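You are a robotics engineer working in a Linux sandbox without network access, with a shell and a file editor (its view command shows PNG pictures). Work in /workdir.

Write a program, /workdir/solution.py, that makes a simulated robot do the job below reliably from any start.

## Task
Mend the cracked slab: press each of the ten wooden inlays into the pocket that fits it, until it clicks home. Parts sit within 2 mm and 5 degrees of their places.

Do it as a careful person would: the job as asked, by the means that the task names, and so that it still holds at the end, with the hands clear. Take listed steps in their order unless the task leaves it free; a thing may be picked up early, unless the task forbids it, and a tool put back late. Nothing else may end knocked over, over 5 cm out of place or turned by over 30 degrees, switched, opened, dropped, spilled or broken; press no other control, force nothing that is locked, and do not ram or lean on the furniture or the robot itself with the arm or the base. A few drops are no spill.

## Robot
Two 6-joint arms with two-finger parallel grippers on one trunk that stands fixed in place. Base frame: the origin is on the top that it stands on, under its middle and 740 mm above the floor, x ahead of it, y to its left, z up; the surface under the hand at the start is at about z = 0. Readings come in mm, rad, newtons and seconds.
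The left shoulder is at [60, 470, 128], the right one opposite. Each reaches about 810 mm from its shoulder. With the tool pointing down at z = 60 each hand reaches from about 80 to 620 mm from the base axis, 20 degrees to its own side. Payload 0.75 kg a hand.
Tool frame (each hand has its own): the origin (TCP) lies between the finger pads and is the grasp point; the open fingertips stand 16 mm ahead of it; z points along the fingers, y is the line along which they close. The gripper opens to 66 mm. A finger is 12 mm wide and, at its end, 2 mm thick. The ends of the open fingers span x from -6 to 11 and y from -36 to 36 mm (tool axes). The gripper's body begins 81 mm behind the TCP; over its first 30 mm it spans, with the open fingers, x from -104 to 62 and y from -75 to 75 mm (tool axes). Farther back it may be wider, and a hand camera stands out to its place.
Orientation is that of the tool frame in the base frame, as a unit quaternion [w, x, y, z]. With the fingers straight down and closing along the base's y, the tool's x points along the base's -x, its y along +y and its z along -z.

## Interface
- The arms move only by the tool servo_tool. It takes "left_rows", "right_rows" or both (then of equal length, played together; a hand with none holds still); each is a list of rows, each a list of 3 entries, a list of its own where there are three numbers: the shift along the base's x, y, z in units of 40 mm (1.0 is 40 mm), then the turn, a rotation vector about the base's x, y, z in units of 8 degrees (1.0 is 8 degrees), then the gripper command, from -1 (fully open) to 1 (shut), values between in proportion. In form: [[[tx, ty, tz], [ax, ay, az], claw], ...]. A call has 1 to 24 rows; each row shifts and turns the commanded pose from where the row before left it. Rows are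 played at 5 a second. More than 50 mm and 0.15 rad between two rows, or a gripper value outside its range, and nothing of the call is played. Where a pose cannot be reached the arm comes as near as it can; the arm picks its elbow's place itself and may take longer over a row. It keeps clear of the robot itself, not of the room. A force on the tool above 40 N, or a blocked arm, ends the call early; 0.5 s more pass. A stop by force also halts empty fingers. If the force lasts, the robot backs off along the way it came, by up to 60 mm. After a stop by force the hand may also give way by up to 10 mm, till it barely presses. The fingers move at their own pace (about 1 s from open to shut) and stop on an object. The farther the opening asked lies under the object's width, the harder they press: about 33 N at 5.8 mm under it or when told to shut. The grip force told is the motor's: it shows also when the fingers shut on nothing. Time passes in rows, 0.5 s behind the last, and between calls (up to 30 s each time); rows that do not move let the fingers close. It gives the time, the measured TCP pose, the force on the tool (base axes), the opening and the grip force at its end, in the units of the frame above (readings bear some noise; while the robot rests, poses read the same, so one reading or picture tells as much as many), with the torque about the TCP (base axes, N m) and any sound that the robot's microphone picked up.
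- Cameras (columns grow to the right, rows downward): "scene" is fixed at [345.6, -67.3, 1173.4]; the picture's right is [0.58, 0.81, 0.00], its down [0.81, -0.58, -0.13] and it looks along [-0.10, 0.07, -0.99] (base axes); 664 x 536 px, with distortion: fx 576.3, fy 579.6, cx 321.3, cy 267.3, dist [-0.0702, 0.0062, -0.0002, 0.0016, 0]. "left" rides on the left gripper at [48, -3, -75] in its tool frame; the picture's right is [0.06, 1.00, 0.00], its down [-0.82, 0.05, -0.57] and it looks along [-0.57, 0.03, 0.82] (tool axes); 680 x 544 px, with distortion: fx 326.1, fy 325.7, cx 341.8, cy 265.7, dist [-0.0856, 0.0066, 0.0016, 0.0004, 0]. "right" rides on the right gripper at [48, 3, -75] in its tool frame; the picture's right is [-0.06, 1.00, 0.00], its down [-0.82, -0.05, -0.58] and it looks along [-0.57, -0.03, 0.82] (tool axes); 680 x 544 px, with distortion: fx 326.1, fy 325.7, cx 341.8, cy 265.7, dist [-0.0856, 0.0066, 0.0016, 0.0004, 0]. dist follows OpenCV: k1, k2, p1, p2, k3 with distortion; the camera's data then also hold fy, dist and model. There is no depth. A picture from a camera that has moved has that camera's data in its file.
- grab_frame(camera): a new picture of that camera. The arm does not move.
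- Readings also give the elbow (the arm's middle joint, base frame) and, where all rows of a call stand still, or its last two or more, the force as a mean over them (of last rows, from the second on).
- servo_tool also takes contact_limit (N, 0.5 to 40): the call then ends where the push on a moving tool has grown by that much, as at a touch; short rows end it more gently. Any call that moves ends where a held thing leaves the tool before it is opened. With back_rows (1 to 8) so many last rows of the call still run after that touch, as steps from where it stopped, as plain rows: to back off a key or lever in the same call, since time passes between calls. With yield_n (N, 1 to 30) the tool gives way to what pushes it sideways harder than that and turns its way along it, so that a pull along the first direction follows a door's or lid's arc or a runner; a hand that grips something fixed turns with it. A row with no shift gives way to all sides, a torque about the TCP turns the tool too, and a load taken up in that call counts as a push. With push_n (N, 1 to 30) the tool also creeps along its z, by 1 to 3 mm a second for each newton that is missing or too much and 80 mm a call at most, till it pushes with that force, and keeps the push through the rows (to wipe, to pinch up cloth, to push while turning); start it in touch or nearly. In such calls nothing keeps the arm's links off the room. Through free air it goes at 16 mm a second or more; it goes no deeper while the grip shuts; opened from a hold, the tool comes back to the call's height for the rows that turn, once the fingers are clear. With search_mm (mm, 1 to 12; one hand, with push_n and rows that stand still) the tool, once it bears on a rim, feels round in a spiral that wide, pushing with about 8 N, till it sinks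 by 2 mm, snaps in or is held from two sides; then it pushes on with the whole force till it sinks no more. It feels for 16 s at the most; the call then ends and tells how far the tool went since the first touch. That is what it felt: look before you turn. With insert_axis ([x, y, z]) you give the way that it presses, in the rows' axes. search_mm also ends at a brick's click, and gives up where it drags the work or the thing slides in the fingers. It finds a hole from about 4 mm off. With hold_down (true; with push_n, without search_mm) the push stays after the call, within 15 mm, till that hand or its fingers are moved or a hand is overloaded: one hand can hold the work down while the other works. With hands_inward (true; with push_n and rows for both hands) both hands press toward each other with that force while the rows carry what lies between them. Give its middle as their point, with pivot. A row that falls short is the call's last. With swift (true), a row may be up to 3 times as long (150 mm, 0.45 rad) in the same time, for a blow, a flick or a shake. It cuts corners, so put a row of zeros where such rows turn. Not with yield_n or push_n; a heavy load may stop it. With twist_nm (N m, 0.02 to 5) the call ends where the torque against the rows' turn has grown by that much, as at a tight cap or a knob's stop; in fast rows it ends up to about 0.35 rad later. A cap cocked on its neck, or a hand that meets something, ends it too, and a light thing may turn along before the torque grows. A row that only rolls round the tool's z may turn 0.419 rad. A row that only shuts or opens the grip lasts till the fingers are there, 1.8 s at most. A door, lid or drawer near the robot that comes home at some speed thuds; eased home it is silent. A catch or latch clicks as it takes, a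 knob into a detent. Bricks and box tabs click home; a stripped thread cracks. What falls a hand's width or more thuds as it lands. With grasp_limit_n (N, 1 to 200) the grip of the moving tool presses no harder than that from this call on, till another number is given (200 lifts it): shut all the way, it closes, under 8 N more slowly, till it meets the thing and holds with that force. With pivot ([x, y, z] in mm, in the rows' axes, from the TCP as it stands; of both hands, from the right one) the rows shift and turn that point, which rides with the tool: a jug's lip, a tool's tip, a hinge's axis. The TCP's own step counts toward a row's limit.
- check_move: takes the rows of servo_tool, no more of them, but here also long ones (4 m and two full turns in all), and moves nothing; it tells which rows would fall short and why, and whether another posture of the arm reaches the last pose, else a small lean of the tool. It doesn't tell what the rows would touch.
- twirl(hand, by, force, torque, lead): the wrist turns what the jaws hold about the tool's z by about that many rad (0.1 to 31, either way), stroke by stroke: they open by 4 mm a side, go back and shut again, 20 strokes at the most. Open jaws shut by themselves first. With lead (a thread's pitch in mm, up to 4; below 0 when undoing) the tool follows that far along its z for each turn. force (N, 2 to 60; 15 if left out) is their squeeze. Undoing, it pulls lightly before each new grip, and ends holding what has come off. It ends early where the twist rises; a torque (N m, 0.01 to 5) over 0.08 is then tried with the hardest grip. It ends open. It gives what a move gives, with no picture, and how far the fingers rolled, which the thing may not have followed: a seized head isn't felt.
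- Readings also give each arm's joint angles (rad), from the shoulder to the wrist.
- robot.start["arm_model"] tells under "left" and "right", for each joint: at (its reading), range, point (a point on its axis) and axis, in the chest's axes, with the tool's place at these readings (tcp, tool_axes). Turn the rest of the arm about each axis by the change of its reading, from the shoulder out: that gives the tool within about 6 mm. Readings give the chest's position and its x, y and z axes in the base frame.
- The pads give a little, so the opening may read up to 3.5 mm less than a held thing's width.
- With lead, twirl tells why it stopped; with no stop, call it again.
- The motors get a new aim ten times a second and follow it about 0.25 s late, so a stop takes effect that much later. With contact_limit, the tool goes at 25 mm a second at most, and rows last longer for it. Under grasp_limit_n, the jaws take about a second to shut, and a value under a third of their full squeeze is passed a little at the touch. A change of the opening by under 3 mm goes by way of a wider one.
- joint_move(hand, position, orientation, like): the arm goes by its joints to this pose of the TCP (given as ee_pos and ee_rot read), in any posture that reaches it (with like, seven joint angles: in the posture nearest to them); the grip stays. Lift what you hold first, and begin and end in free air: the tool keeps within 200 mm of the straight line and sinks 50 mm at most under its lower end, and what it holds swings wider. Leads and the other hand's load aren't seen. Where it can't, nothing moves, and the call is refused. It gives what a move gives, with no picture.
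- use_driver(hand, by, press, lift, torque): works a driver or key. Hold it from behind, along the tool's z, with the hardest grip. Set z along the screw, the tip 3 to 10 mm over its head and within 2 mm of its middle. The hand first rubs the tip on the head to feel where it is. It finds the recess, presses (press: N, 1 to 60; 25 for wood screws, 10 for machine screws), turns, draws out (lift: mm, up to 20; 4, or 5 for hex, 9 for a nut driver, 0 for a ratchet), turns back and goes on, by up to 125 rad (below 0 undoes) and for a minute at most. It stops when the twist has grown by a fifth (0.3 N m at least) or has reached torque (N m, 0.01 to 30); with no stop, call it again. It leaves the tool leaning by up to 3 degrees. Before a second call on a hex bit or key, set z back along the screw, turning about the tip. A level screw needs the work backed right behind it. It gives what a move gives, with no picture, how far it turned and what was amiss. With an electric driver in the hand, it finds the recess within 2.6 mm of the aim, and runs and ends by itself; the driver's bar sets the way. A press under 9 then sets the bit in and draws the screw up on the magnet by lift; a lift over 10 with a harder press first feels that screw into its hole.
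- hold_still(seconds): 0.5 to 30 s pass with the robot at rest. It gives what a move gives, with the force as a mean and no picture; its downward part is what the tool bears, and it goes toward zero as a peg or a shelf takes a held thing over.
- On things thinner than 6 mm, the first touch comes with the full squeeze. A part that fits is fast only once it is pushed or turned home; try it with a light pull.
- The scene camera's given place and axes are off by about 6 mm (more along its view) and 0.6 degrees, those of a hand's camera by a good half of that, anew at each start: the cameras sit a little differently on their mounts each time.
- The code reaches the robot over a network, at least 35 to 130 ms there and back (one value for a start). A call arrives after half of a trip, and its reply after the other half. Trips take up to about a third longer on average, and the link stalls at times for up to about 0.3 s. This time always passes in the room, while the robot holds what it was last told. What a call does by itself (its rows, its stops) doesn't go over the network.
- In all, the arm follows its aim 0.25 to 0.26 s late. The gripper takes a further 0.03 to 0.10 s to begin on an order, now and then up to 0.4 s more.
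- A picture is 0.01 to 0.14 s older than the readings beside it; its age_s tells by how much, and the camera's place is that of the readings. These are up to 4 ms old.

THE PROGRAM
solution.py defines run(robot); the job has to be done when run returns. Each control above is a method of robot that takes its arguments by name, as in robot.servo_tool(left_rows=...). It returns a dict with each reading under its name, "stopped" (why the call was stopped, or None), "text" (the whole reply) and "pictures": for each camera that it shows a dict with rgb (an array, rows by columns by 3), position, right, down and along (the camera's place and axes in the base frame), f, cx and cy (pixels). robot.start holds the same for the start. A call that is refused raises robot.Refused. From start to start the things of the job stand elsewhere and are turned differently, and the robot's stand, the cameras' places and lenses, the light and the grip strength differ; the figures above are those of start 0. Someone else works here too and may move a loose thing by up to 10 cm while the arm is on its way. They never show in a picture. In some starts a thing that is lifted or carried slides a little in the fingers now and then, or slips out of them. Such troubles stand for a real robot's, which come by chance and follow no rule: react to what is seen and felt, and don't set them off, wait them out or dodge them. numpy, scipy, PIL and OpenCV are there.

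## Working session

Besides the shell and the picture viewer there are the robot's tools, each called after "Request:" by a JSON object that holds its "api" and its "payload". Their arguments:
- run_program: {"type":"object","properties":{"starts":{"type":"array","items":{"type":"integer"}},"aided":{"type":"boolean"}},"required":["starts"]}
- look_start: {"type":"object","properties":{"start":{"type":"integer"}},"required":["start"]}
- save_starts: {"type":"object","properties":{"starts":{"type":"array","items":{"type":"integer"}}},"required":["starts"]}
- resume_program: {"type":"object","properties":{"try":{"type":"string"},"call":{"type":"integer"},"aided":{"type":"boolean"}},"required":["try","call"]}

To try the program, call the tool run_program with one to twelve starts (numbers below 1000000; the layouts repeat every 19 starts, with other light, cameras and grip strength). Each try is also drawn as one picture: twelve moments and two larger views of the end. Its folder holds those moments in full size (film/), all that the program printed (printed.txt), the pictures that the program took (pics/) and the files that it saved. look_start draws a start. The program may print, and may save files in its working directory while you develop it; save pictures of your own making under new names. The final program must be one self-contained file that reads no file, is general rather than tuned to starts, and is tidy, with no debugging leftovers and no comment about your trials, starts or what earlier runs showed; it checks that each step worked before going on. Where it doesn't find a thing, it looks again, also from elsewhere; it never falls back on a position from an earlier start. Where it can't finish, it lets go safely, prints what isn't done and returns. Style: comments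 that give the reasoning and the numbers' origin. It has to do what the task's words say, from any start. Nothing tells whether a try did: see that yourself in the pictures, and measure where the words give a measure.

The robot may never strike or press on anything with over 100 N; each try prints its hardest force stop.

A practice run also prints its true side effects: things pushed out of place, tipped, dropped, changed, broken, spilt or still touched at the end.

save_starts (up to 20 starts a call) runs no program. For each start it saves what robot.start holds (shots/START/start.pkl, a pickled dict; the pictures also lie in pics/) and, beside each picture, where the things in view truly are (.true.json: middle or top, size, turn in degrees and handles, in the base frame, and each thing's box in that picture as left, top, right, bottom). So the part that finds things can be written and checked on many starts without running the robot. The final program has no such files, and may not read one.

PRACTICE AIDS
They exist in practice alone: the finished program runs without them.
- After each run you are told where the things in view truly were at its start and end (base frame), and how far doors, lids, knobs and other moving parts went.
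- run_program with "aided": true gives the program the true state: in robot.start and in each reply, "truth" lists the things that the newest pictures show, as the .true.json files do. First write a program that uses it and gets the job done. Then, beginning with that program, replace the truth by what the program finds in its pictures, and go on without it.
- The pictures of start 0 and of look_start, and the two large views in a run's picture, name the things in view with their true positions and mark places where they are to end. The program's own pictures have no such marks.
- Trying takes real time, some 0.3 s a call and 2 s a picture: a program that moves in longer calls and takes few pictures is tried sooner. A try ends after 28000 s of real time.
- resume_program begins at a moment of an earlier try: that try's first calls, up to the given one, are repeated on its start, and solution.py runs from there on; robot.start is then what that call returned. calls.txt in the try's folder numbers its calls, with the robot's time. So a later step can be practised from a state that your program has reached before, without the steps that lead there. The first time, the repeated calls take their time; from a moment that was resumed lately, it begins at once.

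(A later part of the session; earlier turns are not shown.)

```bash
cd /workdir && sed -n 400,700p vis.py
```

```text
            return ((found - view.project(apply(T, edges.at))) * normal).sum(1)

        for _ in range(3):
            r = miss(T)
            J = np.array([(r - miss(T @ pose(d[:3], d[3:]))) / d.sum()
                          for d in np.diag([1e-2] * 3 + [1e-4] * 3)]).T
            # Neighbouring points share their errors, so each counts as a third.
            scale = np.maximum(edges.blur * 1.5, reach / 4)
            weight = stride * trust / (1 + (r / scale) ** 2) / edges.blur ** 2 / 3
            info = J.T @ (J * weight[:, None]) + prior_info
            step = np.linalg.solve(info, J.T @ (weight * r) + prior_info @ six(inv(T) @ prior))
            T = T @ pose(step[:3], step[3:])
        rounds += 1
        if rounds == 4 or np.percentile(np.abs(miss(T) - distance), 95) < reach / 10:
            if reach <= 1.5:
                good = (np.abs(miss(T)) < 0.5 + edges.blur) & (trust > 0.1)
                return Fit(T, float(good.mean()), int(good.sum()))
            reach, rounds = max(reach * 0.55, 1.5), 0


def best_guesses(view, edges, guesses, blur, keep, blocked=None, weigh=None):
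    """Of many poses, those that lay the edges along steps of the right colour."""
    smooth = cv2.GaussianBlur(view.rgb, (0, 0), blur)
    gx, gy = (cv2.Sobel(smooth, cv2.CV_32F, *d, ksize=3) * blur / 8 for d in ((1, 0), (0, 1)))
    h, w = view.blocked.shape
    guesses = np.asarray(guesses)
    signed = edges.mix.any(1)
    scores = []
    for poses in np.array_split(guesses, len(guesses) // 300 + 1):
        pixels = view.project(placed(poses, edges.at))
        normal = unit(view.project(placed(poses, edges.at + edges.along)) - pixels)[..., ::-1] * (1, -1)
        if signed.any():
            side = view.project(placed(poses, edges.at + edges.across)) - pixels
            normal *= np.sign((side * normal).sum(-1, keepdims=True))
        u = np.clip(np.rint(pixels[..., 0]), 0, w - 1).astype(int)
        v = np.clip(np.rint(pixels[..., 1]), 0, h - 1).astype(int)
        across = gx[v, u] * normal[..., :1] + gy[v, u] * normal[..., 1:]
        along = gx[v, u] * normal[..., 1:] - gy[v, u] * normal[..., :1]
        a = np.where(signed, (across * edges.mix).sum(-1), np.linalg.norm(across, axis=-1))
        b = np.where(signed, np.abs((along * edges.mix).sum(-1)), np.linalg.norm(along, axis=-1))
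        weight = view.shows(pixels, blocked) * (1 if weigh is None else weigh(poses))
        scores.append((weight * (a - b) / (np.hypot(a, b) + 4)).sum(1))
    return guesses[np.argsort(-np.concatenate(scores))[:keep]]


def walls_of(corners):
    """The planes that bound a convex solid."""
    return np.unique(ConvexHull(corners).equations.round(6), axis=0)


def hides(solids, points, eye, grow):
    """Which points are hidden from the eye by convex solids (as walls), grown by so much."""
    hidden = np.zeros(len(points), bool)
    for walls in solids:
        depth = points @ walls[:, :3].T + walls[:, 3] - grow
        rate = (eye - points) @ walls[:, :3].T
        t = -depth / np.where(np.abs(rate) < 1e-9, 1e-9, rate)
        hidden |= np.maximum(np.where(rate < 0, t, 0).max(1), 0) < np.where(rate >= 0, t, 1).min(1)
    return hidden


# ---------------------------------------------------------------------------
# The fingers, as the hand's camera sees them
# ---------------------------------------------------------------------------
TIP = np.array([2.8, 0.0, 16.0])    # the middle between the fingertips, in the tool's frame


def finger_edges(opening):
    """Each finger's three straight borders, fitted to pictures at two openings."""
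    parts = []
    for side in (-1, 1):
        def at(x, out, z):
            return x, side * (opening / 2 + out), z
        parts += [Edges.line(at(7.65, 2.4, 16), at(15.9, 18.9, -24), (0, 0, 1), BRIGHTER, 2.5),
                  Edges.line(at(7.65, 0, 16), at(-2.1, 0, 16), (0, -side, 0), BRIGHTER, 0.7, 2.0),
                  Edges.line(at(-2.1, 0, 16), at(-20.5, 5.1, -34), (0, -side, 0), BRIGHTER, 3.0, 2.5)]
    return Edges.join(parts)


def finger_solids(opening):
    """Convex hulls round the fingers and their roots, in the tool's frame."""
    blade = [(7.65, 0, 16), (7.65, 2.4, 16), (-2.1, 0, 16), (-2.1, 2.4, 16),
             (22.5, 32, -56), (22.5, 4, -56), (-32, 8.3, -65), (-32, 35, -65)]
    root = [(x, y, z) for x, z in ((24, -40), (31, -52), (31, -72), (-32, -72)) for y in (5, 45)]
    return [(np.array(solid) + (0, opening / 2, 0)) * (1, side, 1)
            for solid in (blade, root) for side in (-1, 1)]


def find_mount(view, nominal, opening):
    """The camera's true pose on the hand, from where the fingers show."""
    edges = finger_edges(opening)
    shifts = itertools.product(np.arange(-12, 12.1, 2), repeat=3)
    guesses = best_guesses(view, edges, [inv(nominal) @ pose(s) for s in shifts], 3, 3)
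    at_camera = carried(pose(nominal[:3, 3]))
    cov = at_camera @ spread(3.5, 0.3) @ at_camera.T
    return best_fit(fit_edges(view, lambda _: edges, T, inv(nominal), cov, 9) for T in guesses)


# ---------------------------------------------------------------------------
# Inlays: the frame lies in the middle of the underside, x along the length
# ---------------------------------------------------------------------------
MIDDLE = pose((0, 0, INLAY_HEIGHT / 2))
FLIP = MIDDLE @ pose(turn=(np.pi, 0, 0)) @ inv(MIDDLE)    # it looks the same either way up, but clicks only one way


def about_middle(T, moves):
    """An inlay's pose after moves that are given in the base's axes, about its middle."""
    middle = pose((T @ MIDDLE)[:3, 3])
    return middle @ moves @ inv(middle) @ T


def faces_of(kind, near):
    """The directions in an inlay's frame that can point up as it rests; a round one rolls to suit."""
    return [EZ, -EZ] + ([unit(near * (1, 1, 0) + 1e-6 * EX)] if kind.round else [EX, -EX, EY, -EY])


def turned_up(direction):
    """The least turn that makes a direction point up."""
    return pose(turn=Rotation.align_vectors([EZ], [direction])[0].as_rotvec())


def squared(kind, T):
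    """The pose turned about its middle onto the nearest face."""
    up = max(faces_of(kind, T[2, :3]), key=lambda face: face @ T[2, :3])
    return about_middle(T, turned_up(T[:3, :3] @ up))


def lowered(kind, T, relief):
    """The pose moved up or down till it rests on the ground, whose height relief gives."""
    points = apply(T, SHAPES[kind].edges.at)
    return pose((0, 0, (relief(points) - points[:, 2]).max())) @ T


def prism(kind, levels, step, every=1):
    """Corners and edges of a stack of outlines, and the normals of the two faces at each edge point."""
    rings = np.array([lifted(kind.outline(grow)[::every], z) for grow, z in levels])
    ahead = np.roll(rings, -1, 1)
    up = np.tile((0, 0, 1.0), (1, rings.shape[1], 1))
    faces = np.concatenate([-up, unit(np.cross(ahead - rings, np.roll(rings, -1, 0) - rings))[:-1], up])
    parts, sides = [], []

    def add(a, b, face, other):
        length = np.linalg.norm(b - a)
        parts.append(Edges.line(a, b, face + other, GREENER, step, min(step, length / 4)))
        sides.append(np.tile([face, other], (len(parts[-1].at), 1, 1)))

    wall = len(levels) // 2
    for i in range(rings.shape[1]):
        for level in range(len(levels)):
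            add(rings[level, i], ahead[level, i], faces[level, i], faces[level + 1, i])
        if kind.round or rings[0, i, 0] != 0:
            add(rings[wall - 1, i], rings[wall, i], faces[wall, i - 1], faces[wall, i])
    return rings.reshape(-1, 3), Edges.join(parts), np.concatenate(sides)


class Shape:
    """An inlay as a prism with chamfered ends, and those of its edges that an eye sees."""

    def __init__(self, kind):
        self.kind = kind
        levels = [(-CHAMFER, 0), (0, CHAMFER), (0, INLAY_HEIGHT - CHAMFER), (-CHAMFER, INLAY_HEIGHT)]
        self.corners, self.edges, self.faces = prism(kind, levels, 1.2)
        self.is_shoulder = np.isclose(self.edges.at[:, 2], INLAY_HEIGHT - CHAMFER)
        self.solids = [self.corners] if kind.round else [self.corners[side * self.corners[:, 0] >= 0]
                                                         for side in (-1, 1)]
        self.walls = [walls_of(solid) for solid in self.solids]

    def seen_from(self, eye, mix=GREENER, creases=True):
        sight = eye - self.edges.at
        facing = np.einsum("nfk,nk->nf", self.faces, sight) > 0
        border = facing[:, 0] != facing[:, 1]
        # Where a side shows below the top, the chamfer between them is one broad step.
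        crease = facing.all(1) & self.is_shoulder & creases
        edges = Edges(self.edges.at + crease[:, None] * 0.3 * (np.array([0, 0, 1]) - self.faces[:, 0]),
                      self.edges.along, self.edges.across,
                      np.where(border[:, None], mix, ANY_CHANGE), np.where(border, 0.35, 1.2))
        # One wing may hide the other.
        return edges.pick((border | crease) & (self.kind.round | ~hides(self.walls, edges.at, eye, -0.35)))

    def cover(self, view, T, margin=0):
        return view.cover([apply(T, solid) for solid in self.solids], margin)

    def distance(self, points):
        """Roughly how far points, in the inlay's frame, lie outside it."""
        kind = self.kind
        x, y = np.abs(points[..., 0]), np.abs(points[..., 1])
        beside = (np.hypot(x, y) - kind.width / 2 if kind.round else
                  np.maximum(x - kind.length / 2, y - kind.waist / 2 - x * (kind.width - kind.waist) / kind.length))
        return np.maximum(beside, np.abs(points[..., 2] - INLAY_HEIGHT / 2) - INLAY_HEIGHT / 2)


SHAPES = {kind: Shape(kind) for kind in KINDS}


def fit_inlay(view, kind, prior, cov, guesses, mix, reach, hidden, blocked=None, creases=True):
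    """Fit an inlay near the prior pose, from the best of some guesses (all in the camera's frame).

    The function 'hidden' tells which points lie behind other things.
    """
    def edges_at(T):
        seen_as = FLIP if inv(T)[2, 3] < INLAY_HEIGHT / 2 else np.eye(4)
        edges = SHAPES[kind].seen_from(inv(T @ seen_as)[:3, 3], mix, creases).moved(seen_as)
        return edges.pick(~hidden(apply(T, edges.at)))

    if kind.round:    # its turn about its own axis does not show
        cov = np.linalg.inv(np.linalg.inv(cov) + np.diag([0, 0, 0, 0, 0, 1e8]))
    starts = [prior]
    if guesses is not None:
        starts += list(best_guesses(view, edges_at(prior).pick(slice(None, None, 2)), guesses, 2.5, 3, blocked))
    return best_fit(fit_edges(view, edges_at, T, prior, cov, reach, blocked) for T in starts)


def behind_slab(view, relief, points):
    """Which points (camera frame) are hidden by the slab, or by the inlays in it."""
    eye, points = view.camera[:3, 3], apply(view.camera, points)
    hidden = np.zeros(len(points), bool)
    for z in (SLAB_TOP, SLAB_TOP + PROUD):
        share = np.clip((z - points[:, 2:]) / np.maximum(eye[2] - points[:, 2:], 1), 0, 1)
        hidden |= (points[:, 2] < z - 1.5) & (relief(points + share * (eye - points)) >= z)
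    return hidden


def fit_loose(view, kind, T, reach, tilt, relief, blocked=None):
    """Fit an inlay within so many mm sideways, and degrees of tilt, of a pose in the base frame."""
    prior = inv(view.camera) @ T
    to_own = carried(inv(T) @ pose((T @ MIDDLE)[:3, 3]))
    cov = to_own @ spread((6, 6, 3), (tilt, tilt, 6)) @ to_own.T
    nearby = poses_round(steps(reach, 2), steps(reach, 2), yaw=(-4, 0, 4))
    guesses = inv(view.camera) @ about_middle(T, nearby) if reach else None
    # With the table all round it, only steps towards green count as its outline.
    mix, pixels = (ANY_CHANGE, 5) if relief(apply(T, SHAPES[kind].edges.at)).max() > 0 else (GREENER, 8)
    return fit_inlay(view, kind, prior, cov, guesses, mix, pixels,
                     lambda points: behind_slab(view, relief, points), blocked)


def fit_in_pocket(view, kind, home):
    """Fit an inlay that stands, perhaps cocked, at some height in its pocket."""
    prior = inv(view.camera) @ home @ pose((0, 0, 3))
    guesses = prior @ poses_round(z=steps(6, 1.5) + 3, roll=steps(24, 6),
                                  pitch=steps(24, 3) * 30 / max(kind.length, 30))
    # Only its upper edges count, for the lower ones are mistaken for the pocket's rim.
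    return fit_inlay(view, kind, prior, spread((1, 1, 5), (6, 6, 0.6)), guesses, ANY_CHANGE, 4,
                     lambda points: apply(inv(home) @ view.camera, points)[:, 2] < POCKET_DEPTH + 5.5)


def well_in(home, T):
    """Whether an inlay stands so deep and so upright in its pocket that a press may bring it home."""
    off = six(inv(home) @ T)
    return -4 < off[2] < POCKET_DEPTH - 1 and np.linalg.norm(off[3:5]) < 10 * DEG


def covered(kind, middles, patch):
    """For each pose of an inlay's middle, the share of a patch's points that show within the box round it.

    Poses and points are given in the camera's frame.
    """
    eyes, rays = -middles[:, None, :3, 3] @ middles[:, :3, :3], patch @ middles[:, :3, :3] + 1e-9
    half = np.array([kind.length, kind.width, INLAY_HEIGHT]) / 2 + 2
    a, b = (-half - eyes) / rays, (half - eyes) / rays
    return (np.minimum(a, b).max(2) < np.maximum(a, b).min(2)).mean(1)


def find_fallen(view, kind, patch, relief, explained):
    """Find an inlay that shows at a patch of points, in any attitude and on any ground; None if it doesn't.

    relief gives the height of the ground under points, and the mask 'explained' covers
    the edges of known things. Each guess is lowered till it rests on the ground; the
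    best ones are varied and tried again.
    """
    _, edges, faces = prism(kind, [(-0.4, 0.4), (-0.4, INLAY_HEIGHT - 0.4)], 5.0, 4 if kind.round else 1)
    edges = edges.moved(inv(MIDDLE))
    edges.mix = 0 * edges.mix
    is_corner = (faces[:, 0] * faces[:, 1]).sum(1) < 0.5
    (x, y, _), patch = patch.mean(0), apply(inv(view.camera), patch)

    def weigh(poses):
        eyes = -np.einsum("nji,nj->ni", poses[:, :3, :3], poses[:, :3, 3])
        facing = np.einsum("pfk,npk->npf", faces, eyes[:, None] - edges.at) > 0
        return (facing[..., 0] != facing[..., 1]) + 0.5 * (facing.all(2) & is_corner)

    def best(poses, blur, keep):
        points = placed(poses, edges.at)
        poses[:, 2, 3] += (relief(points) - points[..., 2]).max(1)
        poses = inv(view.camera) @ poses
        share = covered(kind, poses, patch)
        return view.camera @ best_guesses(view, edges, poses[share >= 0.8 * share.max()], blur, keep, explained, weigh)

    def plausible(fit):
        # The slab's grain offers edges too. But an inlay covers the patch, hides the table and doesn't float.
        T = view.camera @ fit.T
        return (fit.count > 50 and covered(kind, (fit.T @ MIDDLE)[None], patch)[0] > 0.6
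                and view.colours[0][SHAPES[kind].cover(view, fit.T) > 0].mean() < 0.1
                and T[2, 3] - lowered(kind, T, relief)[2, 3] < 7)

    # Upright, on its side or on its end, and turned in steps that move its ends by 5 mm.
    ticks, yaws = steps(14 + kind.length / 4, 3), np.arange(0, 180, 600 / max(kind.length, 40))
    attitudes = [(0, 0, yaw) for yaw in yaws[:1 if kind.round else None]] + [(90, 0, yaw) for yaw in yaws]
    attitudes += [] if kind.round else [(0, 90, yaw) for yaw in range(0, 180, 20)]
    resting = [best(poses_round(x + ticks, y + ticks, yaw=(yaw,)) @ poses_round(roll=(roll,), pitch=(pitch,)), 3.5, 4)
               for roll, pitch, yaw in attitudes]
    poses = best(np.concatenate(resting), 3.5, 100)
```

```bash
cd /workdir && cat arm.py
```

```text
from vis import *
from devlog import say, checkpoint, record

# ---------------------------------------------------------------------------
# One arm: its kinematics, the error of its readings, and its moves
# ---------------------------------------------------------------------------
JOINTS = [0, 1, 3, 4, 5, 6]    # the third entry of the readings is no joint
OPEN = 66.0
DOWN = pose(turn=(0, np.pi, 0))    # fingers down, closing along y
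# How far a joint's aim may stray before friction lets it follow, from slow sweeps.
SLIDING = np.array([4.5, 9, 5, 1, 1, 3]) / 1000
STICKING = np.array([7, 13, 10, 6, 6, 8]) / 1000
JITTER = 0.001     # a joint that is moved at all stops about this far off
WRIST = np.array([0, 0, -200.0])    # where the last three axes meet, in the tool's frame
FULL_REACH = 590.0    # of the wrist: links of 306 and 300 mm, the elbow 25 degrees short of straight


class Trouble(Exception):
    """A step did not go as planned; the main loop takes stock and goes on."""


def pose_from(position, quaternion):
    w, x, y, z = quaternion
    return pose(position, Rotation.from_quat([x, y, z, w]).as_rotvec())


def shifted(T, shift):
    return pose(shift) @ T


def backed(tool, distance):
    """The tool drawn back along its fingers."""
    return tool @ pose((0, 0, -distance))


def between(A, B, share):
    """The pose that far on the straight way from A to B."""
    T = pose(turn=share * turn_of(B @ inv(A))) @ A
    T[:3, 3] = A[:3, 3] + share * (B[:3, 3] - A[:3, 3])
    return T


def gap(A, B):
    """Shift and turn, in the base's axes, that take pose B to pose A."""
    return np.r_[A[:3, 3] - B[:3, 3], turn_of(A @ inv(B))]


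class Chain:
    def __init__(self, start, side):
        model = start["arm_model"][side]
        chest = pose(start["chest position"])
        self.at = np.array(model["at"])[JOINTS]
        self.range = np.array(model["range"])[JOINTS]
        self.points = apply(chest, np.array(model["point"])[JOINTS])
        self.axes = unit(np.array(model["axis"], float)[JOINTS])
        self.tool = chest @ pose(model["tcp"], Rotation.from_matrix(np.array(model["tool_axes"]).T).as_rotvec())

    def forward(self, q):
        """The tool's pose at these joint angles, and its Jacobian."""
        turns = Rotation.from_rotvec(self.axes * (q - self.at)[:, None]).as_matrix()
        T, points, axes = np.eye(4), [], []
        for R, point, axis in zip(turns, self.points, self.axes):
            points.append(apply(T, point))
            axes.append(T[:3, :3] @ axis)
            step = np.eye(4)
            step[:3, :3], step[:3, 3] = R, point - R @ point
            T = T @ step
        T = T @ self.tool
        return T, np.vstack([np.cross(axes, T[:3, 3] - np.array(points)).T, np.array(axes).T])

    def inverse(self, goal, q):
        """Joint angles near q that reach the goal, or None."""
        q = np.array(q, float)
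        for _ in range(40):
            T, J = self.forward(q)
            step = np.linalg.solve(J + 1e-9 * np.eye(6), gap(goal, T))
            q += step * min(1, 0.4 / max(np.abs(step).max(), 1e-9))
            if np.abs(step).max() < 1e-5:
                return q
        return None


class Arm:
    # The readings' error: six joint offsets, a shift and turn in the base's axes and
    # a shift and turn in the tool's. This fits the slab's pictures to 0.3 mm, 0.1 degrees.
    ERROR_SPREAD = np.r_[np.array([2, 1, 1, 3.5, 2, 3]) * DEG, [15, 15, 6], [0.7 * DEG] * 3, [1.5] * 3, [0.5 * DEG] * 3]

    def __init__(self, robot, side):
        self.robot, self.side = robot, side
        self.sign = 1 if side == "left" else -1
        self.chain = Chain(robot.start, side)
        self.take(robot.start)
        self.aim = self.read
        self.lead = np.zeros(6)    # how far each joint's aim is ahead of the joint
        self.grip = OPEN
        view = View(robot.start["pictures"][side])
        self.nominal_mount = inv(self.read) @ view.told
        self.mount = inv(find_mount(view, self.nominal_mount, self.opening).T)
        self.error = np.zeros(18)
        self.sightings = []
        self.held = None           # the inlay in the fingers, with its pose in the tool's frame
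        self.clicked = False       # a catch has snapped in, and has not popped out since
        self.popped_at = []        # where the tool was when one popped out

    def take(self, reply):
        side = self.side
        self.reply = reply
        self.read = pose_from(reply[side + "_ee_pos"], reply[side + "_ee_rot"])
        # The pose is told more finely than the joint angles are.
        q = np.array(reply[side + "_joint angles"])[JOINTS]
        T, J = self.chain.forward(q)
        self.q = q + np.clip(np.linalg.lstsq(J, gap(self.read, T), rcond=None)[0], -0.005, 0.005)
        self.opening = reply[side + "_gripper_width"]
        self.force = np.array(reply[side + "_wrist_force"])  # dev

    def listen(self, reply):
        heard = " ".join(line for line in reply["text"].splitlines() if line.startswith("heard"))
        for sound in re.findall("snap|click|pop", heard):
            self.clicked = sound != "pop"
            if sound == "pop":
                self.popped_at.append(self.tool[:3, 3])

    @property
    def empty(self):
        return self.opening < 3

    # -- where the tool truly is

    def corrected(self, read, q, error=None):
        e = self.error if error is None else error
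        T = self.chain.forward(q + e[:6])[0] @ inv(self.chain.forward(q)[0]) @ read @ pose(e[12:15], e[15:])
        T[:3, :3] = pose(turn=e[9:12])[:3, :3] @ T[:3, :3]
        return shifted(T, e[6:9])

    @property
    def tool(self):
        return self.corrected(self.read, self.q)

    def learn(self, sighting, tool):
        """Refit the readings' error with one more true pose of the tool."""
        self.sightings.append((*sighting, tool))
        noise = np.r_[[0.4] * 3, [0.12 * DEG] * 3]

        def misses(e):
            return np.concatenate([gap(self.corrected(read, q, e), seen) / noise
                                   for read, q, seen in self.sightings])

        e = self.error
        for _ in range(3):
            r = misses(e)
            J = np.array([(misses(e + d) - r) * 1e3 for d in np.diag(self.ERROR_SPREAD) * 1e-3]).T
            weight = np.repeat(1 / (1 + (r.reshape(-1, 6) ** 2).mean(1) / 9), 6)
            step = np.linalg.solve(J.T @ (J * weight[:, None]) + np.eye(18),
                                   -J.T @ (weight * r) - e / self.ERROR_SPREAD)
            e = e + step * self.ERROR_SPREAD
        self.error = e

    @property
    def shoulder(self):
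        return self.chain.points[1] + self.error[6:9]

    def joints_for(self, tool, spare=1.0):
        """Joint readings at which the tool truly has this pose; None if there are no good ones."""
        e = self.error
        T = shifted(tool, -e[6:9])
        T[:3, :3] = pose(turn=-e[9:12])[:3, :3] @ T[:3, :3]
        T = T @ inv(pose(e[12:15], e[15:]))
        out = apply(T, WRIST) - self.chain.points[1]
        seed = np.array([-self.sign * np.arctan2(out[1], out[0]), 0.3, 1.6, 0, 1.2, 0])
        seeded, J = self.chain.forward(seed)
        seed[5] = turn_of(T @ inv(seeded)) @ J[3:, 5]
        q = self.chain.inverse(T, seed)
        if q is None:
            return None
        q = q - e[:6]
        q[5] = (q[5] + np.pi) % (2 * np.pi) - np.pi
        # Clear of the joints' stops, of a straight elbow and of a straight wrist.
        inside = (q > self.chain.range[:, 0] + 0.1 * spare) & (q < self.chain.range[:, 1] - 0.1 * spare)
        return q if inside.all() and q[2] > 0.5 * spare and q[4] > 0.35 * spare and abs(q[3]) < 1.5 else None

    def within_reach(self, tool):
        """The pose, drawn level towards the shoulder as far as need be."""
        out = apply(tool, WRIST) - self.shoulder
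        excess = np.linalg.norm(out[:2]) - np.sqrt(FULL_REACH ** 2 - out[2] ** 2)
        return shifted(tool, np.r_[-max(excess, 0) * unit(out[:2]), 0])

    def way(self, tools):
        """Joint angles along the way through these poses; None if there is no such way.

        The first and last joints turn evenly and the rest goes straight, so that
        long ways bend round the shoulder and the wrist never winds past its stop.
        """
        knots = [self.q]
        for tool in tools:
            start, goal = knots[-1], self.joints_for(tool, spare=0.2)
            if goal is None:
                return None
            spin = (goal - start) * (1, 0, 0, 0, 0, 1)
            A, B = self.chain.forward(start)[0], self.chain.forward(goal - spin)[0]
            n = int(np.linalg.norm(gap(A, B)[:3]) / 30 + np.abs(goal - start).max() / 0.15) + 1
            q = start
            for s in np.arange(1, n + 1) / n:
                q = self.chain.inverse(between(A, B, s), q)
                if q is None:
                    return None
                knots.append(q + s * spin)
        return np.array(knots)

    # -- moves

    def play(self, aims, grip=None, **options):
        """Send the aim through these poses (in the readings' frame), a row each."""
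        if grip is not None:
            self.grip = grip
        claw = float(np.clip(1 - 2 * self.grip / OPEN, -1, 1))
        rows = []
        for aim in aims:
            step, self.aim = gap(aim, self.aim), aim
            # A row may be 50 mm and 0.15 rad long.
            parts = int(max(np.linalg.norm(step[:3]) / 49, np.linalg.norm(step[3:]) / 0.147)) + 1
            rows += [[(step[:3] / parts / 40).tolist(), (step[3:] / parts / (8 * DEG)).tolist(), claw]] * parts
        for first in range(0, len(rows), 24):
            self.take(self.robot.servo_tool(**{self.side + "_rows": rows[first:first + 24]}, **options))
            self.listen(self.reply)
            if self.reply["stopped"]:
                self.lead = np.zeros(6)    # after a stop the robot aims where the arm is
                if "search_mm" not in options:    # a search always tells why it ended
                    raise Trouble(self.reply["stopped"])

    def drive(self, joints, grip=None, **options):
        """Move the aims through these joint angles.

        Sag and earlier stops leave the robot's aim unknown by some millimetres, so each
        move starts afresh from the readings and from the lead that friction allows.
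        """
        before, last = self.q, self.q + self.lead
        self.aim = self.chain.forward(last)[0]
        self.play([self.chain.forward(q)[0] for q in joints], grip, **options)
        if self.held and self.empty:
            raise Trouble(f"the {self.held.kind.name} has slipped out")
        for q in joints:
            self.lead, last = np.clip(self.lead + q - last, -SLIDING, SLIDING), q
        self.lead = np.where(np.abs(self.q - before) > 3 * STICKING, self.lead,
                             np.clip(last - self.q, -STICKING, STICKING))

    def follow(self, knots, grip=None, speed=35.0):
        """Move along a way at so many mm a row, with each aim leading its joint."""
        poses = [self.chain.forward(q)[0] for q in knots]
        steps = np.array([gap(B, A) for A, B in zip(poses, poses[1:])])
        rows = np.r_[0, np.cumsum(np.maximum(np.linalg.norm(steps[:, :3], axis=1) / speed,
                                             np.linalg.norm(steps[:, 3:], axis=1) / 0.11) + 1e-6)]
        ticks = np.linspace(0, rows[-1], int(rows[-1]) + 2)
        path = np.array([np.interp(ticks, rows, column) for column in knots.T]).T
        aims, lead = [], self.lead
        for last, q in zip(path, path[1:]):
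            lead = np.where(np.abs(q - last) > 0.001, np.sign(q - last) * SLIDING, lead)
            aims.append(q + lead)
        self.drive(aims + aims[-1:], grip)

    def go(self, tool, grip=None, speed=30.0):
        knots = self.way([tool])
        if knots is None:
            raise Trouble("out of reach")
        self.follow(knots, grip, speed)

    def stay(self, rows, grip=None, **options):
        self.play([self.aim] * rows, grip, **options)

    def nudge(self, miss, tolerance):
        """Take up a small miss of the tool (base axes) with as few joints as will do."""
        J = self.chain.forward(self.q)[1] / tolerance[:, None]
        miss = miss / tolerance
        best = None
        for moving in itertools.product((False, True), repeat=6):
            moving = np.array(moving)
            step = np.zeros(6)
            # Each step comes out about a third wrong, so large ones that cancel are no use.
            A, doubt = J[:, moving], (J[:, moving] ** 2).sum(0)
            step[moving] = np.linalg.solve(A.T @ A + np.diag(0.06 * doubt), A.T @ miss)
            cost = (((miss - J @ step) ** 2).sum() + doubt @ (JITTER ** 2 + 0.06 * step[moving] ** 2)
                    + 0.3 * moving.sum())
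            if best is None or cost < best[0]:
                best = cost, step
        step = best[1]
        way = np.sign(step)
        lead = np.where(way == 0, 0.6 * self.lead, way * np.maximum(way * self.lead, 0.8 * SLIDING) + 0.6 * step)
        self.drive([self.q + lead] * 2)

    def settle(self, tool, tolerance, tries=8):
        for i in range(tries):
            miss = gap(tool, self.tool)
            if (np.abs(miss) < tolerance).all():
                say('      settled',i,np.round(miss/np.r_[1,1,1,DEG,DEG,DEG],1))
                return True
            self.nudge(miss, tolerance)
        say('      unsettled',np.round(gap(tool, self.tool)/np.r_[1,1,1,DEG,DEG,DEG],1))
        return False

    def swung_up(self, tool, mm):
        """The pose from which dip() leads to this one."""
        q = self.joints_for(tool, spare=0.2)
        if q is None:
            raise Trouble("out of reach")
        q[1] += mm / self.chain.forward(q)[1][2, 1]
        return self.corrected(self.chain.forward(q)[0], q)

    def dip(self, mm):
        """Go down by the shoulder alone. Several joints would each break loose in their
        own time, and take the tool 1 to 2 mm aside."""
        turn = -mm / self.chain.forward(self.q)[1][2, 1]
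        aims = np.tile(self.q + 0.6 * self.lead, (5, 1))
        aims[:, 1] = self.q[1] + np.sign(turn) * SLIDING[1] + turn * np.array([0.25, 0.5, 0.75, 1, 1])
        self.drive(aims)

    def withdraw(self, tool):
        """Leave the work. After pressing, the robot's aim lies deep, so one move may fall short."""
        tool = self.within_reach(tool)
        for _ in range(3):
            self.go(tool, speed=12)
            if self.tool[2, 3] > tool[2, 3] - 6:
                return

    def press(self, forces):
        """Press straight down, harder each time, till something clicks; then ease off."""
        for force in forces:
            if not self.clicked:
                self.push(6, force)
        self.push(3, 2)

    def push(self, rows, force, **options):
        self.stay(rows, push_n=force, insert_axis=[0, 0, -1], **options)
        say('      push', force, *options, self.tool[:3, 3], self.force, self.clicked)

    def look(self):
        reply = self.robot.grab_frame(camera=self.side)
        self.listen(reply)
        view = View(reply["pictures"][self.side])
        view.blocked = view.cover([apply(inv(self.mount), s) for s in finger_solids(self.opening)], 5)
        view.sighting = (view.told @ inv(self.nominal_mount), self.q)
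        view.camera = self.corrected(*view.sighting) @ self.mount
        return view
```

```bash
cd /workdir && cat plan.py
```

```text
from arm import *

# ---------------------------------------------------------------------------
# What is known of the table, and where the hand fits
# ---------------------------------------------------------------------------
GRIP_DEPTH = 7.5      # of the fingertips below the inlay's top; 10 mm stay above the slab
HEADROOM = 18         # the arm may sag 6 mm below its way


def lattice(*spans):
    """Points at most 25 mm apart that fill a box."""
    return np.array(list(itertools.product(*(np.linspace(a, b, int((b - a) / 25) + 2) for a, b in spans))))


# The hand in the tool's frame: rail, motor, camera and wrist, as the pictures show them.
BODY = np.concatenate([lattice((-35, 35), (-74, 74), (-105, -81)), lattice((-110, -40), (-30, 30), (-150, -81)),
                       lattice((41, 65), (-24, 24), (-110, -70)), lattice((-36, 36), (-36, 36), (-210, -140))])


def finger_points(opening):
    rings = [(16, -2, 8, 2.4), (8, -5, 9.5, 5.7), (0, -8, 11, 9), (-12, -12, 13.5, 14),
             (-24, -17, 16, 19), (-42, -24, 22, 42), (-72, -32, 31, 44)]    # z, from x, to x, thickness
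    return np.array([(x, side * (opening / 2 + y), z) for z, x0, x1, thickness in rings
                     for x in (x0, x1) for y in (0, thickness) for side in (-1, 1)])


def inlay_points(kind):
    return lattice((-kind.length / 2, kind.length / 2), (-kind.width / 2, kind.width / 2), (0, INLAY_HEIGHT))


def symmetries(kind):
    """The turns that leave an inlay's shape as it is."""
    return poses_round(yaw=range(0, 360, 15 if kind.round else 180))


class Room:
    def __init__(self, arms):
        self.arms = arms
        self.slab = None
        self.borders = None    # the table's least and greatest x and y
        self.loose = []
        self.started = []      # kinds in their pockets that have not clicked yet
        self.seated = []
        self.fallen = {}       # kinds that have fallen and are not found yet, and where from
        self.sought = False    # whether they have been looked for since the last one fell
        self.upset = set()     # kinds that may have turned over
        self.relays = Counter()    # how often each kind has been set down
        self.shunned = []      # the tool's poses in steps that failed

    @property
    def filled(self):
        return self.seated + self.started

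    @property
    def missing(self):
        return [kind for kind in KINDS if kind not in self.filled]

    @property
    def unknown(self):
        """The kinds that have not been made out anywhere."""
        return [kind for kind in self.missing if not any(piece.sharp and piece.kind == kind for piece in self.loose)]

    @property
    def lost(self):
        held = [arm.held for arm in self.arms if arm.held]
        return bool(self.fallen) or len(self.missing) > len(self.loose + held)

    @property
    def inlays(self):
        return self.loose + [Piece(kind, self.slab @ seat(kind)) for kind in self.filled]

    @property
    def cruise(self):
        """A height that clears everything; a lost inlay may lie on its side on the others."""
        tops = [apply(piece.T, SHAPES[piece.kind].corners)[:, 2].max() for piece in self.loose]
        return max(tops + [SLAB_TOP + PROUD + 30 * self.lost]) + HEADROOM

    def relief(self, points):
        """Height of the table, the slab, a pocket's floor or a seated inlay under points."""
        cells = np.rint(np.clip(apply(inv(self.slab), points), -250, 250)).astype(int) + 250
        return height_map(tuple(self.filled))[cells[..., 0], cells[..., 1]]

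    def fixed_clearance(self, points):
        """Distance of points from the wall at the table's far edge and from the robot's stand."""
        middle = np.mean([arm.shoulder[:2] for arm in self.arms], axis=0)
        # Uprights as x and y, radius and height: the trunk, its foot, each arm's plate and column.
        uprights = [(middle + (-80, 0), 22, 2000), (middle + (-75, 0), 52, 35)]
        for arm in self.arms:
            uprights += [(arm.shoulder[:2] + (-15, 0), 100, 25), (arm.shoulder[:2], 70, 200)]
        gaps = [np.maximum(np.linalg.norm(points[..., :2] - xy, axis=-1) - radius, points[..., 2] - top)
                for xy, radius, top in uprights]
        return np.min(gaps + [self.borders[1][0] - 10 - points[..., 0]], axis=0)

    def clearance(self, points, inlays, top=SLAB_TOP + PROUD):
        """Distance of points from the fixed things, from the slab up to that top, and from these inlays."""
        slab = np.maximum(beyond_slab(apply(inv(self.slab), points)), points[..., 2] - top)
        return np.min([self.fixed_clearance(points), slab] + [piece.distance(points) for piece in inlays], axis=0)

    def strain(self, arm, tools):
        """Cost of the stretch: the straighter the arm, the more it sags."""
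        reach = np.linalg.norm(placed(tools, WRIST[None])[:, 0] - arm.shoulder, axis=1)
        return np.where(reach > FULL_REACH, np.inf, (np.maximum(reach - 530, 0) / 28) ** 2)

    def aversion(self, tools):
        """Cost that makes a new attempt differ from those that failed."""
        cost = np.zeros(len(tools))
        for failed in self.shunned:
            near = np.linalg.norm(tools[:, :3, 3] - failed[:3, 3], axis=1) < 40
            cost += 6 * near * np.exp(-((tools[:, :3, :3] - failed[:3, :3]) ** 2).sum((1, 2)) / 0.15)
        return cost

    def effort(self, arm, tools, opening=None, skip=None):
        """Cost of tool poses for stretch, earlier failures and crowding; infinite where they won't do."""
        cost = self.strain(arm, tools) + self.aversion(tools)
        near = np.isfinite(cost)
        if near.any():
            body = placed(tools[near], BODY)
            room = np.minimum(self.clearance(body, self.loose), body[..., 2]).min(1)
            cost[near] += np.where(room < 8, np.inf, (np.maximum(38 - room, 0) / 10) ** 2)
            if opening is not None:
                fingers = placed(tools[near], finger_points(opening))
                others = [piece for piece in self.inlays if piece is not skip]
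                room = np.minimum(self.clearance(fingers, others, SLAB_TOP), fingers[..., 2]).min(1)
                cost[near] += np.where(room < -3, np.inf, (np.maximum(10 - room, 0) / 3) ** 2)
        return cost

    def above_ground(self, tool, opening):
        """The tool, raised as far as its fingertips need to stay off the table or the slab."""
        tips = apply(tool, finger_points(opening)[:16])
        ground = SLAB_TOP * (beyond_slab(apply(inv(self.slab), tips)) < -3)
        return shifted(tool, (0, 0, max((ground + 1.5 - tips[:, 2]).max(), 0)))

    def obstructed(self, piece):
        """Whether another inlay lies on or next to this one's pocket."""
        points = apply(self.slab @ pose((*piece.kind.pocket, 0)), inlay_points(piece.kind))
        return any(other.distance(points).min() < 20 for other in self.loose if other is not piece and not other.plain)

    def add(self, piece):
        """Enter an inlay that has been made out, in place of vaguer sightings of it."""
        self.loose = [old for old in self.loose
                      if (old.kind != piece.kind if old.sharp else piece.distance(old.middle) > 12)] + [piece]
        if self.fallen.pop(piece.kind, None) is not None or not piece.plain:
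            self.upset.add(piece.kind)
        return piece

    def lose(self, piece):
        """Take note that an inlay has to be found anew."""
        self.loose = [other for other in self.loose if other is not piece]
        self.fallen[piece.kind], self.sought = piece.middle, False

    def note(self, view, found, tolerance):
        """Bring the list of loose inlays up to date with what a picture shows."""
        table = view.colours[0]
        found, kept = list(found), []
        for old in self.loose:
            new = min(found, key=lambda piece: np.linalg.norm(piece.middle - old.middle), default=None)
            distance = np.inf if new is None else np.linalg.norm(new.middle - old.middle)
            pixels = view.pixels(old.middle + lifted(old.kind.outline()[:, ::-1] * 0.2, 0))
            if distance < 25:
                found.remove(new)
                kept.append(old if not old.plain or old.sharp and not new.sharp and distance < tolerance else new)
            elif not (view.shows(pixels).all() and table[tuple(pixels.astype(int).T[::-1])].all()):
                kept.append(old)    # hidden, but not seen to be gone
        self.loose = kept + found


# ---------------------------------------------------------------------------
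# Choosing a grasp, a way into the pocket, or a place to hand the inlay over
# ---------------------------------------------------------------------------
MOST_LEAN = 20      # degrees, for pressing in; the fingertips' corners then still clear the slab
LONGEST_PINCH = OPEN - 9
RELEASE = 20        # mm by which the jaws open to let go
RELAY = 9           # the cost of setting an inlay down on the way; an easy grasp costs 0 to 2
QUARTER_TURN = 25   # the cost of each quarter turn that an inlay still needs to lie right way up


@dataclass
class Grasp:
    cost: float
    arm: Arm
    piece: Piece
    tool: np.ndarray      # the tool's pose in the inlay's frame, before the fingers shut
    held: np.ndarray      # the inlay's pose in the tool's frame, after it
    opening: float
    width: float          # of the inlay between the fingers
    at_waist: bool


def grip_pose(lean, roll=0, depth=GRIP_DEPTH):
    """The tool in an inlay's frame: fingers across the waist, leaning along the length."""
    tip = INLAY_HEIGHT - depth + 5 * abs(np.sin(lean * DEG))    # the tip is 10 mm wide
    return pose((0, 0, tip), (roll * DEG, 0, 0)) @ pose(turn=(0, lean * DEG, 0)) @ DOWN @ pose(-TIP)


def well_held(held):
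    """Whether a grip will do for pressing in: at least 4 mm deep, but leaving most of the pocket's depth free."""
    tips = apply(inv(held.T), finger_points(0)[:8])[:, 2].min()
    return held.sharp and 9 < tips < INLAY_HEIGHT - 4 and -held.T[2, 2] > np.cos((MOST_LEAN + 4) * DEG)


def own_crowding(arm, q, opening):
    """Cost of nearing the arm's own column, which the robot keeps clear of by its readings.

    The radii are those at which check_move begins to object, give or take 12 mm.
    """
    points = apply(arm.chain.forward(q)[0], np.concatenate([finger_points(opening), BODY]))
    radius = np.linalg.norm(points[:, :2] - arm.chain.points[0, :2], axis=1)
    room = (radius - np.interp(points[:, 2], (20, 65, 110), (117, 102, 83))).min()
    return np.inf if room < -10 else (max(16 - room, 0) / 3) ** 2


def cheapest(arm, tools, costs, opening=30):
    """Index and cost of the best pose that the arm can take."""
    best, least = None, np.inf
    for i in np.argsort(costs)[:40]:
        q = arm.joints_for(tools[i]) if costs[i] < least else None
        cost = np.inf if q is None else costs[i] + own_crowding(arm, q, opening)
        if cost < least:
            best, least = i, cost
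    return best, least


def plan_seating(room, arm, kind, held):
    """The best way round for a held inlay in its pocket: its pose on the slab's top, and the cost."""
    places = pose((*kind.pocket, 0)) @ symmetries(kind)
    tools = room.slab @ places @ inv(held)
    costs = room.effort(arm, tools) + room.strain(arm, pose((0, 0, 25)) @ tools) / 4
    i, cost = cheapest(arm, tools, costs)
    return (None if i is None else places[i]), cost


def seating_cost(room, arm, kind):
    """What it costs this arm to seat an inlay that it has grasped well."""
    return min(plan_seating(room, arm, kind, inv(grip_pose(lean)))[1] + (lean / 12) ** 2 for lean in (0, -14, 14))


def relay_cost(room, kind):
    """What it costs to set an inlay down and let the better placed arm seat it; more each time."""
    return RELAY * (1 + room.relays[kind] / 2) + min(min(seating_cost(room, arm, kind) for arm in room.arms), 100)


def plan_grasp(room, arm, piece):
    """The arm's best grasp across the waist, counting what must follow; None if there is none.

    Beyond the plain reach the tool leans outward. The jaws then also come in askew,
    and turn the inlay into line as they shut.
    """
    kind, best = piece.kind, None
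    side = FLIP if piece.T[2, 2] < 0 else np.eye(4)
    relay, width = relay_cost(room, kind), kind.waist or kind.width
    plain = [(lean, 0, 0) for lean in (0, -7, 7, -14, 14, -MOST_LEAN, MOST_LEAN)]
    steep = [(lean, 0, 0) for lean in (-28, 28, -35, 35)]
    askew = [] if kind.round else [(lean, roll, skew) for lean in (0, -20, 20, -28, 28, -35, 35)
                                   for roll in (0, -12, 12, -22, 22) for skew in (0, -18, 18, -35, 35) if roll or skew]
    for lean, roll, skew in plain + steep + askew:
        direct = (lean, roll, skew) in plain
        cost = (lean / 12) ** 2 + (roll / 5) ** 2 + (skew / 12) ** 2
        if best is not None and cost + relay * (not direct) >= best.cost:
            continue
        # A grasp that only serves to move the inlay may go deeper, and is the surer for it.
        depth = GRIP_DEPTH if direct else INLAY_HEIGHT / 2
        opening = width + (15 if kind.round else 20) + 0.55 * abs(skew)
        turns = side @ symmetries(kind) @ pose(turn=(0, 0, skew * DEG)) @ grip_pose(lean, roll, depth)
        tools = piece.T @ turns
        tilt = (np.maximum(np.arccos(-tools[:, 2, 2].clip(-1, 1)) - 35 * DEG, 0) / (3 * DEG)) ** 2
        costs = room.effort(arm, tools, opening, piece) + tilt
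        i, effort = cheapest(arm, tools, costs, opening)
        if i is None:
            continue
        held = inv(side @ grip_pose(lean, 0, depth))
        seating = plan_seating(room, arm, kind, held)[1] if direct and piece.plain else np.inf
        cost += effort + min(seating, relay + landing(kind, held)[1])
        if best is None or cost < best.cost:
            best = Grasp(cost, arm, piece, turns[i], held, opening, width, True)
    return best


def landing(kind, held):
    """The best pose in which the hand can set a held inlay on the table, and its cost."""
    tool, options = inv(held), []
    for up in faces_of(kind, -tool[:3, 2]):
        floor = (SHAPES[kind].corners @ up).min()
        room = (apply(tool, BODY) @ up).min() - floor
        # From its side, an inlay too long for the jaws has to be stood on end first.
        turns = 1 - up[2] + abs(up[1]) * (kind.length > LONGEST_PINCH)
        cost = QUARTER_TURN * turns + (max(26 - room, 0) / 5) ** 2 + 1000 * (room < 10)
        options.append((pose((0, 0, -floor)) @ turned_up(up), cost))
    return min(options, key=lambda option: option[1])


def pinches(kind, up):
    """Grasps through the middle of an inlay that has this side up: their cost, the tool's pose, the width.

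    The hand can lean 38 degrees with its motor down and 52 with its camera down before
    it nears the table. So one grasp can give an inlay a quarter turn about the jaws' line.
    """
    if kind.round:
        lines = [unit(np.cross(up, EZ))] if abs(up[2]) < 0.95 else poses_round(yaw=range(0, 180, 20))[:, :3, 0]
        lines = [(line, kind.width) for line in lines]
    else:
        lines = [(EY, kind.waist)] + [(EX, kind.length)] * (kind.length <= LONGEST_PINCH)
    for (line, width), side, lean in itertools.product(lines + [(EZ, INLAY_HEIGHT)], (-1, 1), (-38, -25, -12, 0, 12, 25, 38)):
        y = side * line
        z = pose(turn=y * lean * DEG)[:3, :3] @ unit(y * (y @ up) - up)
        if abs(line @ up) > 0.72 or line is EY and abs(z[2]) < 0.55:
            continue    # a jaw would have to get under it, or would meet a wing
        # Entering at the waist's edge, a slanting finger bears on both flanks of the notch.
        tip = (z - np.sign(z[2]) * EZ) * INLAY_HEIGHT / 2 if line is EY else 3 * z
        tool = MIDDLE @ pose(tip)
        tool[:3, :3] = np.c_[np.cross(y, z), y, z]
        tool = tool @ pose(-TIP)
        yield (lean / 30) ** 2 + landing(kind, inv(tool))[1], tool, width


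def plan_pinch(room, arm, piece):
    """The arm's best grasp to turn an inlay, or to move it from an awkward place; None if there is none."""
    grasps, relay = [], relay_cost(room, piece.kind)
    for cost, tool, width in pinches(piece.kind, piece.T[2, :3]):
        opening = min(width + 22, OPEN)
        tools = room.above_ground(piece.T @ tool, opening)[None]
        held = inv(tools[0]) @ piece.T
        # Of one that lies in a pocket, the pads may not reach the widest part.
        x, y, z = (apply(held, SHAPES[piece.kind].edges.at) - TIP).T
        between_pads = y[(np.abs(x) < 5) & (z < -2)]
        i, effort = cheapest(arm, tools, room.effort(arm, tools, opening, piece), opening)
        if i is not None and len(between_pads):
            cost += (tools[0, 2, 3] - (piece.T @ tool)[2, 3]) + 15 * max(width - 1 - np.ptp(between_pads), 0)
            grasps.append(Grasp(3 + cost + effort + relay, arm, piece, tool, inv(tool), opening, width, False))
    return min(grasps, key=lambda grasp: grasp.cost, default=None)


def plan_set_down(room, arm, kind, held):
    """A free place on the table from which the next grasp leads on; None if there is none."""
    attitude, _ = landing(kind, held)
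    spots = lattice((90, 600), (-450, 450))
    spots = spots[room.clearance(lifted(spots, 0), room.loose) > kind.width / 2 + 15]
    places = np.tile(poses_round(yaw=range(0, 360, 20)), (len(spots), 1, 1))
    places[:, :2, 3] = np.repeat(spots, 18, axis=0)
    places = places @ attitude
    tools = places @ inv(held)
    if attitude[2, 2] > 0.9:
        nexts = [((lean / 10) ** 2 + min(seating_cost(room, other, kind), 100), other, grip_pose(lean))
                 for other in room.arms for lean in (0, -14, 14)]
    else:
        best = sorted(pinches(kind, attitude[2, :3]), key=lambda pinch: pinch[0])[:2]
        nexts = [(cost - best[0][0], other, tool) for other in room.arms for cost, tool, _ in best]
    free = room.clearance(placed(places, inlay_points(kind)), room.loose).min(1)
    costs = (np.where(free < 10, np.inf, (np.maximum(30 - free, 0) / 8) ** 2)
             + np.linalg.norm(places[:, :3, 3] - arm.tool[:3, 3], axis=1) / 300)
    # Stretch is quick to reckon, and tells which places are worth a closer look.
    rough = costs + room.strain(arm, tools) + np.min([cost + room.strain(other, places @ grip)
                                                      for cost, other, grip in nexts], axis=0)
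    place, least = None, np.inf
    for short in np.array_split(np.argsort(rough)[:4000], 16):
        if rough[short[0]] > least - 1:
            break
        here = costs[short] + room.effort(arm, tools[short], min(arm.opening + RELEASE, OPEN))
        here += [np.inf if cost > least or arm.joints_for(tool) is None else 0 for cost, tool in zip(here, tools[short])]
        short, here = short[here < least], here[here < least]
        for cost, other, grip in nexts:
            grips = places[short] @ grip
            i, total = cheapest(other, grips, here + cost + room.effort(other, grips, kind.width + 20))
            if total < least and cheapest(arm, tools[short[[i]]], [0])[1] < 3:
                place, least = places[short[i]], total
    return place


def plan_touch(room, point, tip):
    """The arm, and its tool's pose or None, that best bring a point of the tool's frame to a place."""
    turns = np.array([pose(point, (0, 0, yaw * DEG)) @ pose(turn=(0, lean * DEG, 0))
                      for yaw in range(0, 360, 30) for lean in (0, -12, 12, -24, 24)])
    tools = turns @ DOWN @ pose(-tip)
    costs = (np.arccos(turns[:, 2, 2].clip(-1, 1)) / (12 * DEG)) ** 2 + (1 - turns[:, 0, 0]) / 4
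    plans = [(*cheapest(arm, tools, costs + room.effort(arm, tools)), arm) for arm in room.arms]
    i, _, arm = min(plans, key=lambda plan: plan[1])
    return arm, (None if i is None else tools[i])


def plan_way(room, arm, goal):
    """Joint angles of a way to the goal: straight up, across at a safe height, straight down."""
    points = np.concatenate([finger_points(arm.opening), BODY]
                            + ([apply(arm.held.T, inlay_points(arm.held.kind))] if arm.held else []))
    first, last = arm.tool, goal
    # Half-way round from one lean to another, other parts hang lowest.
    lowest = min((points @ between(first, last, share)[2, :3]).min() for share in (0, 0.25, 0.5, 0.75, 1))

    def raised(tool):
        return arm.within_reach(shifted(tool, (0, 0, max(room.cruise - lowest - tool[2, 3], 0))))

    def drawn_in(tool):
        # Within this patch the hand may turn freely, clear of trunk, shoulder and wall.
        out = tool[:2, 3] - arm.shoulder[:2]
        xy = arm.shoulder[:2] + unit(out) * np.clip(np.linalg.norm(out), 300, 420)
        return arm.within_reach(shifted(tool, np.r_[np.maximum(xy, (230, -np.inf)) - tool[:2, 3], 10]))

    def margin(knots):
        tools = np.array([arm.corrected(arm.chain.forward(q)[0], q) for q in knots])
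        return room.fixed_clearance(placed(tools, BODY)).min(1)

    first, last = raised(first), raised(last)
    ways = [arm.way([first, *via, last, goal]) for via in ([], [drawn_in(first), drawn_in(last)])]
    ways = [knots for knots in ways if knots is not None]
    if not ways:
        raise Trouble("no way there")
    return max(ways, key=lambda knots: min(margin(knots).min(), *(margin(knots[[0, -1]]) - 3), 30))
```

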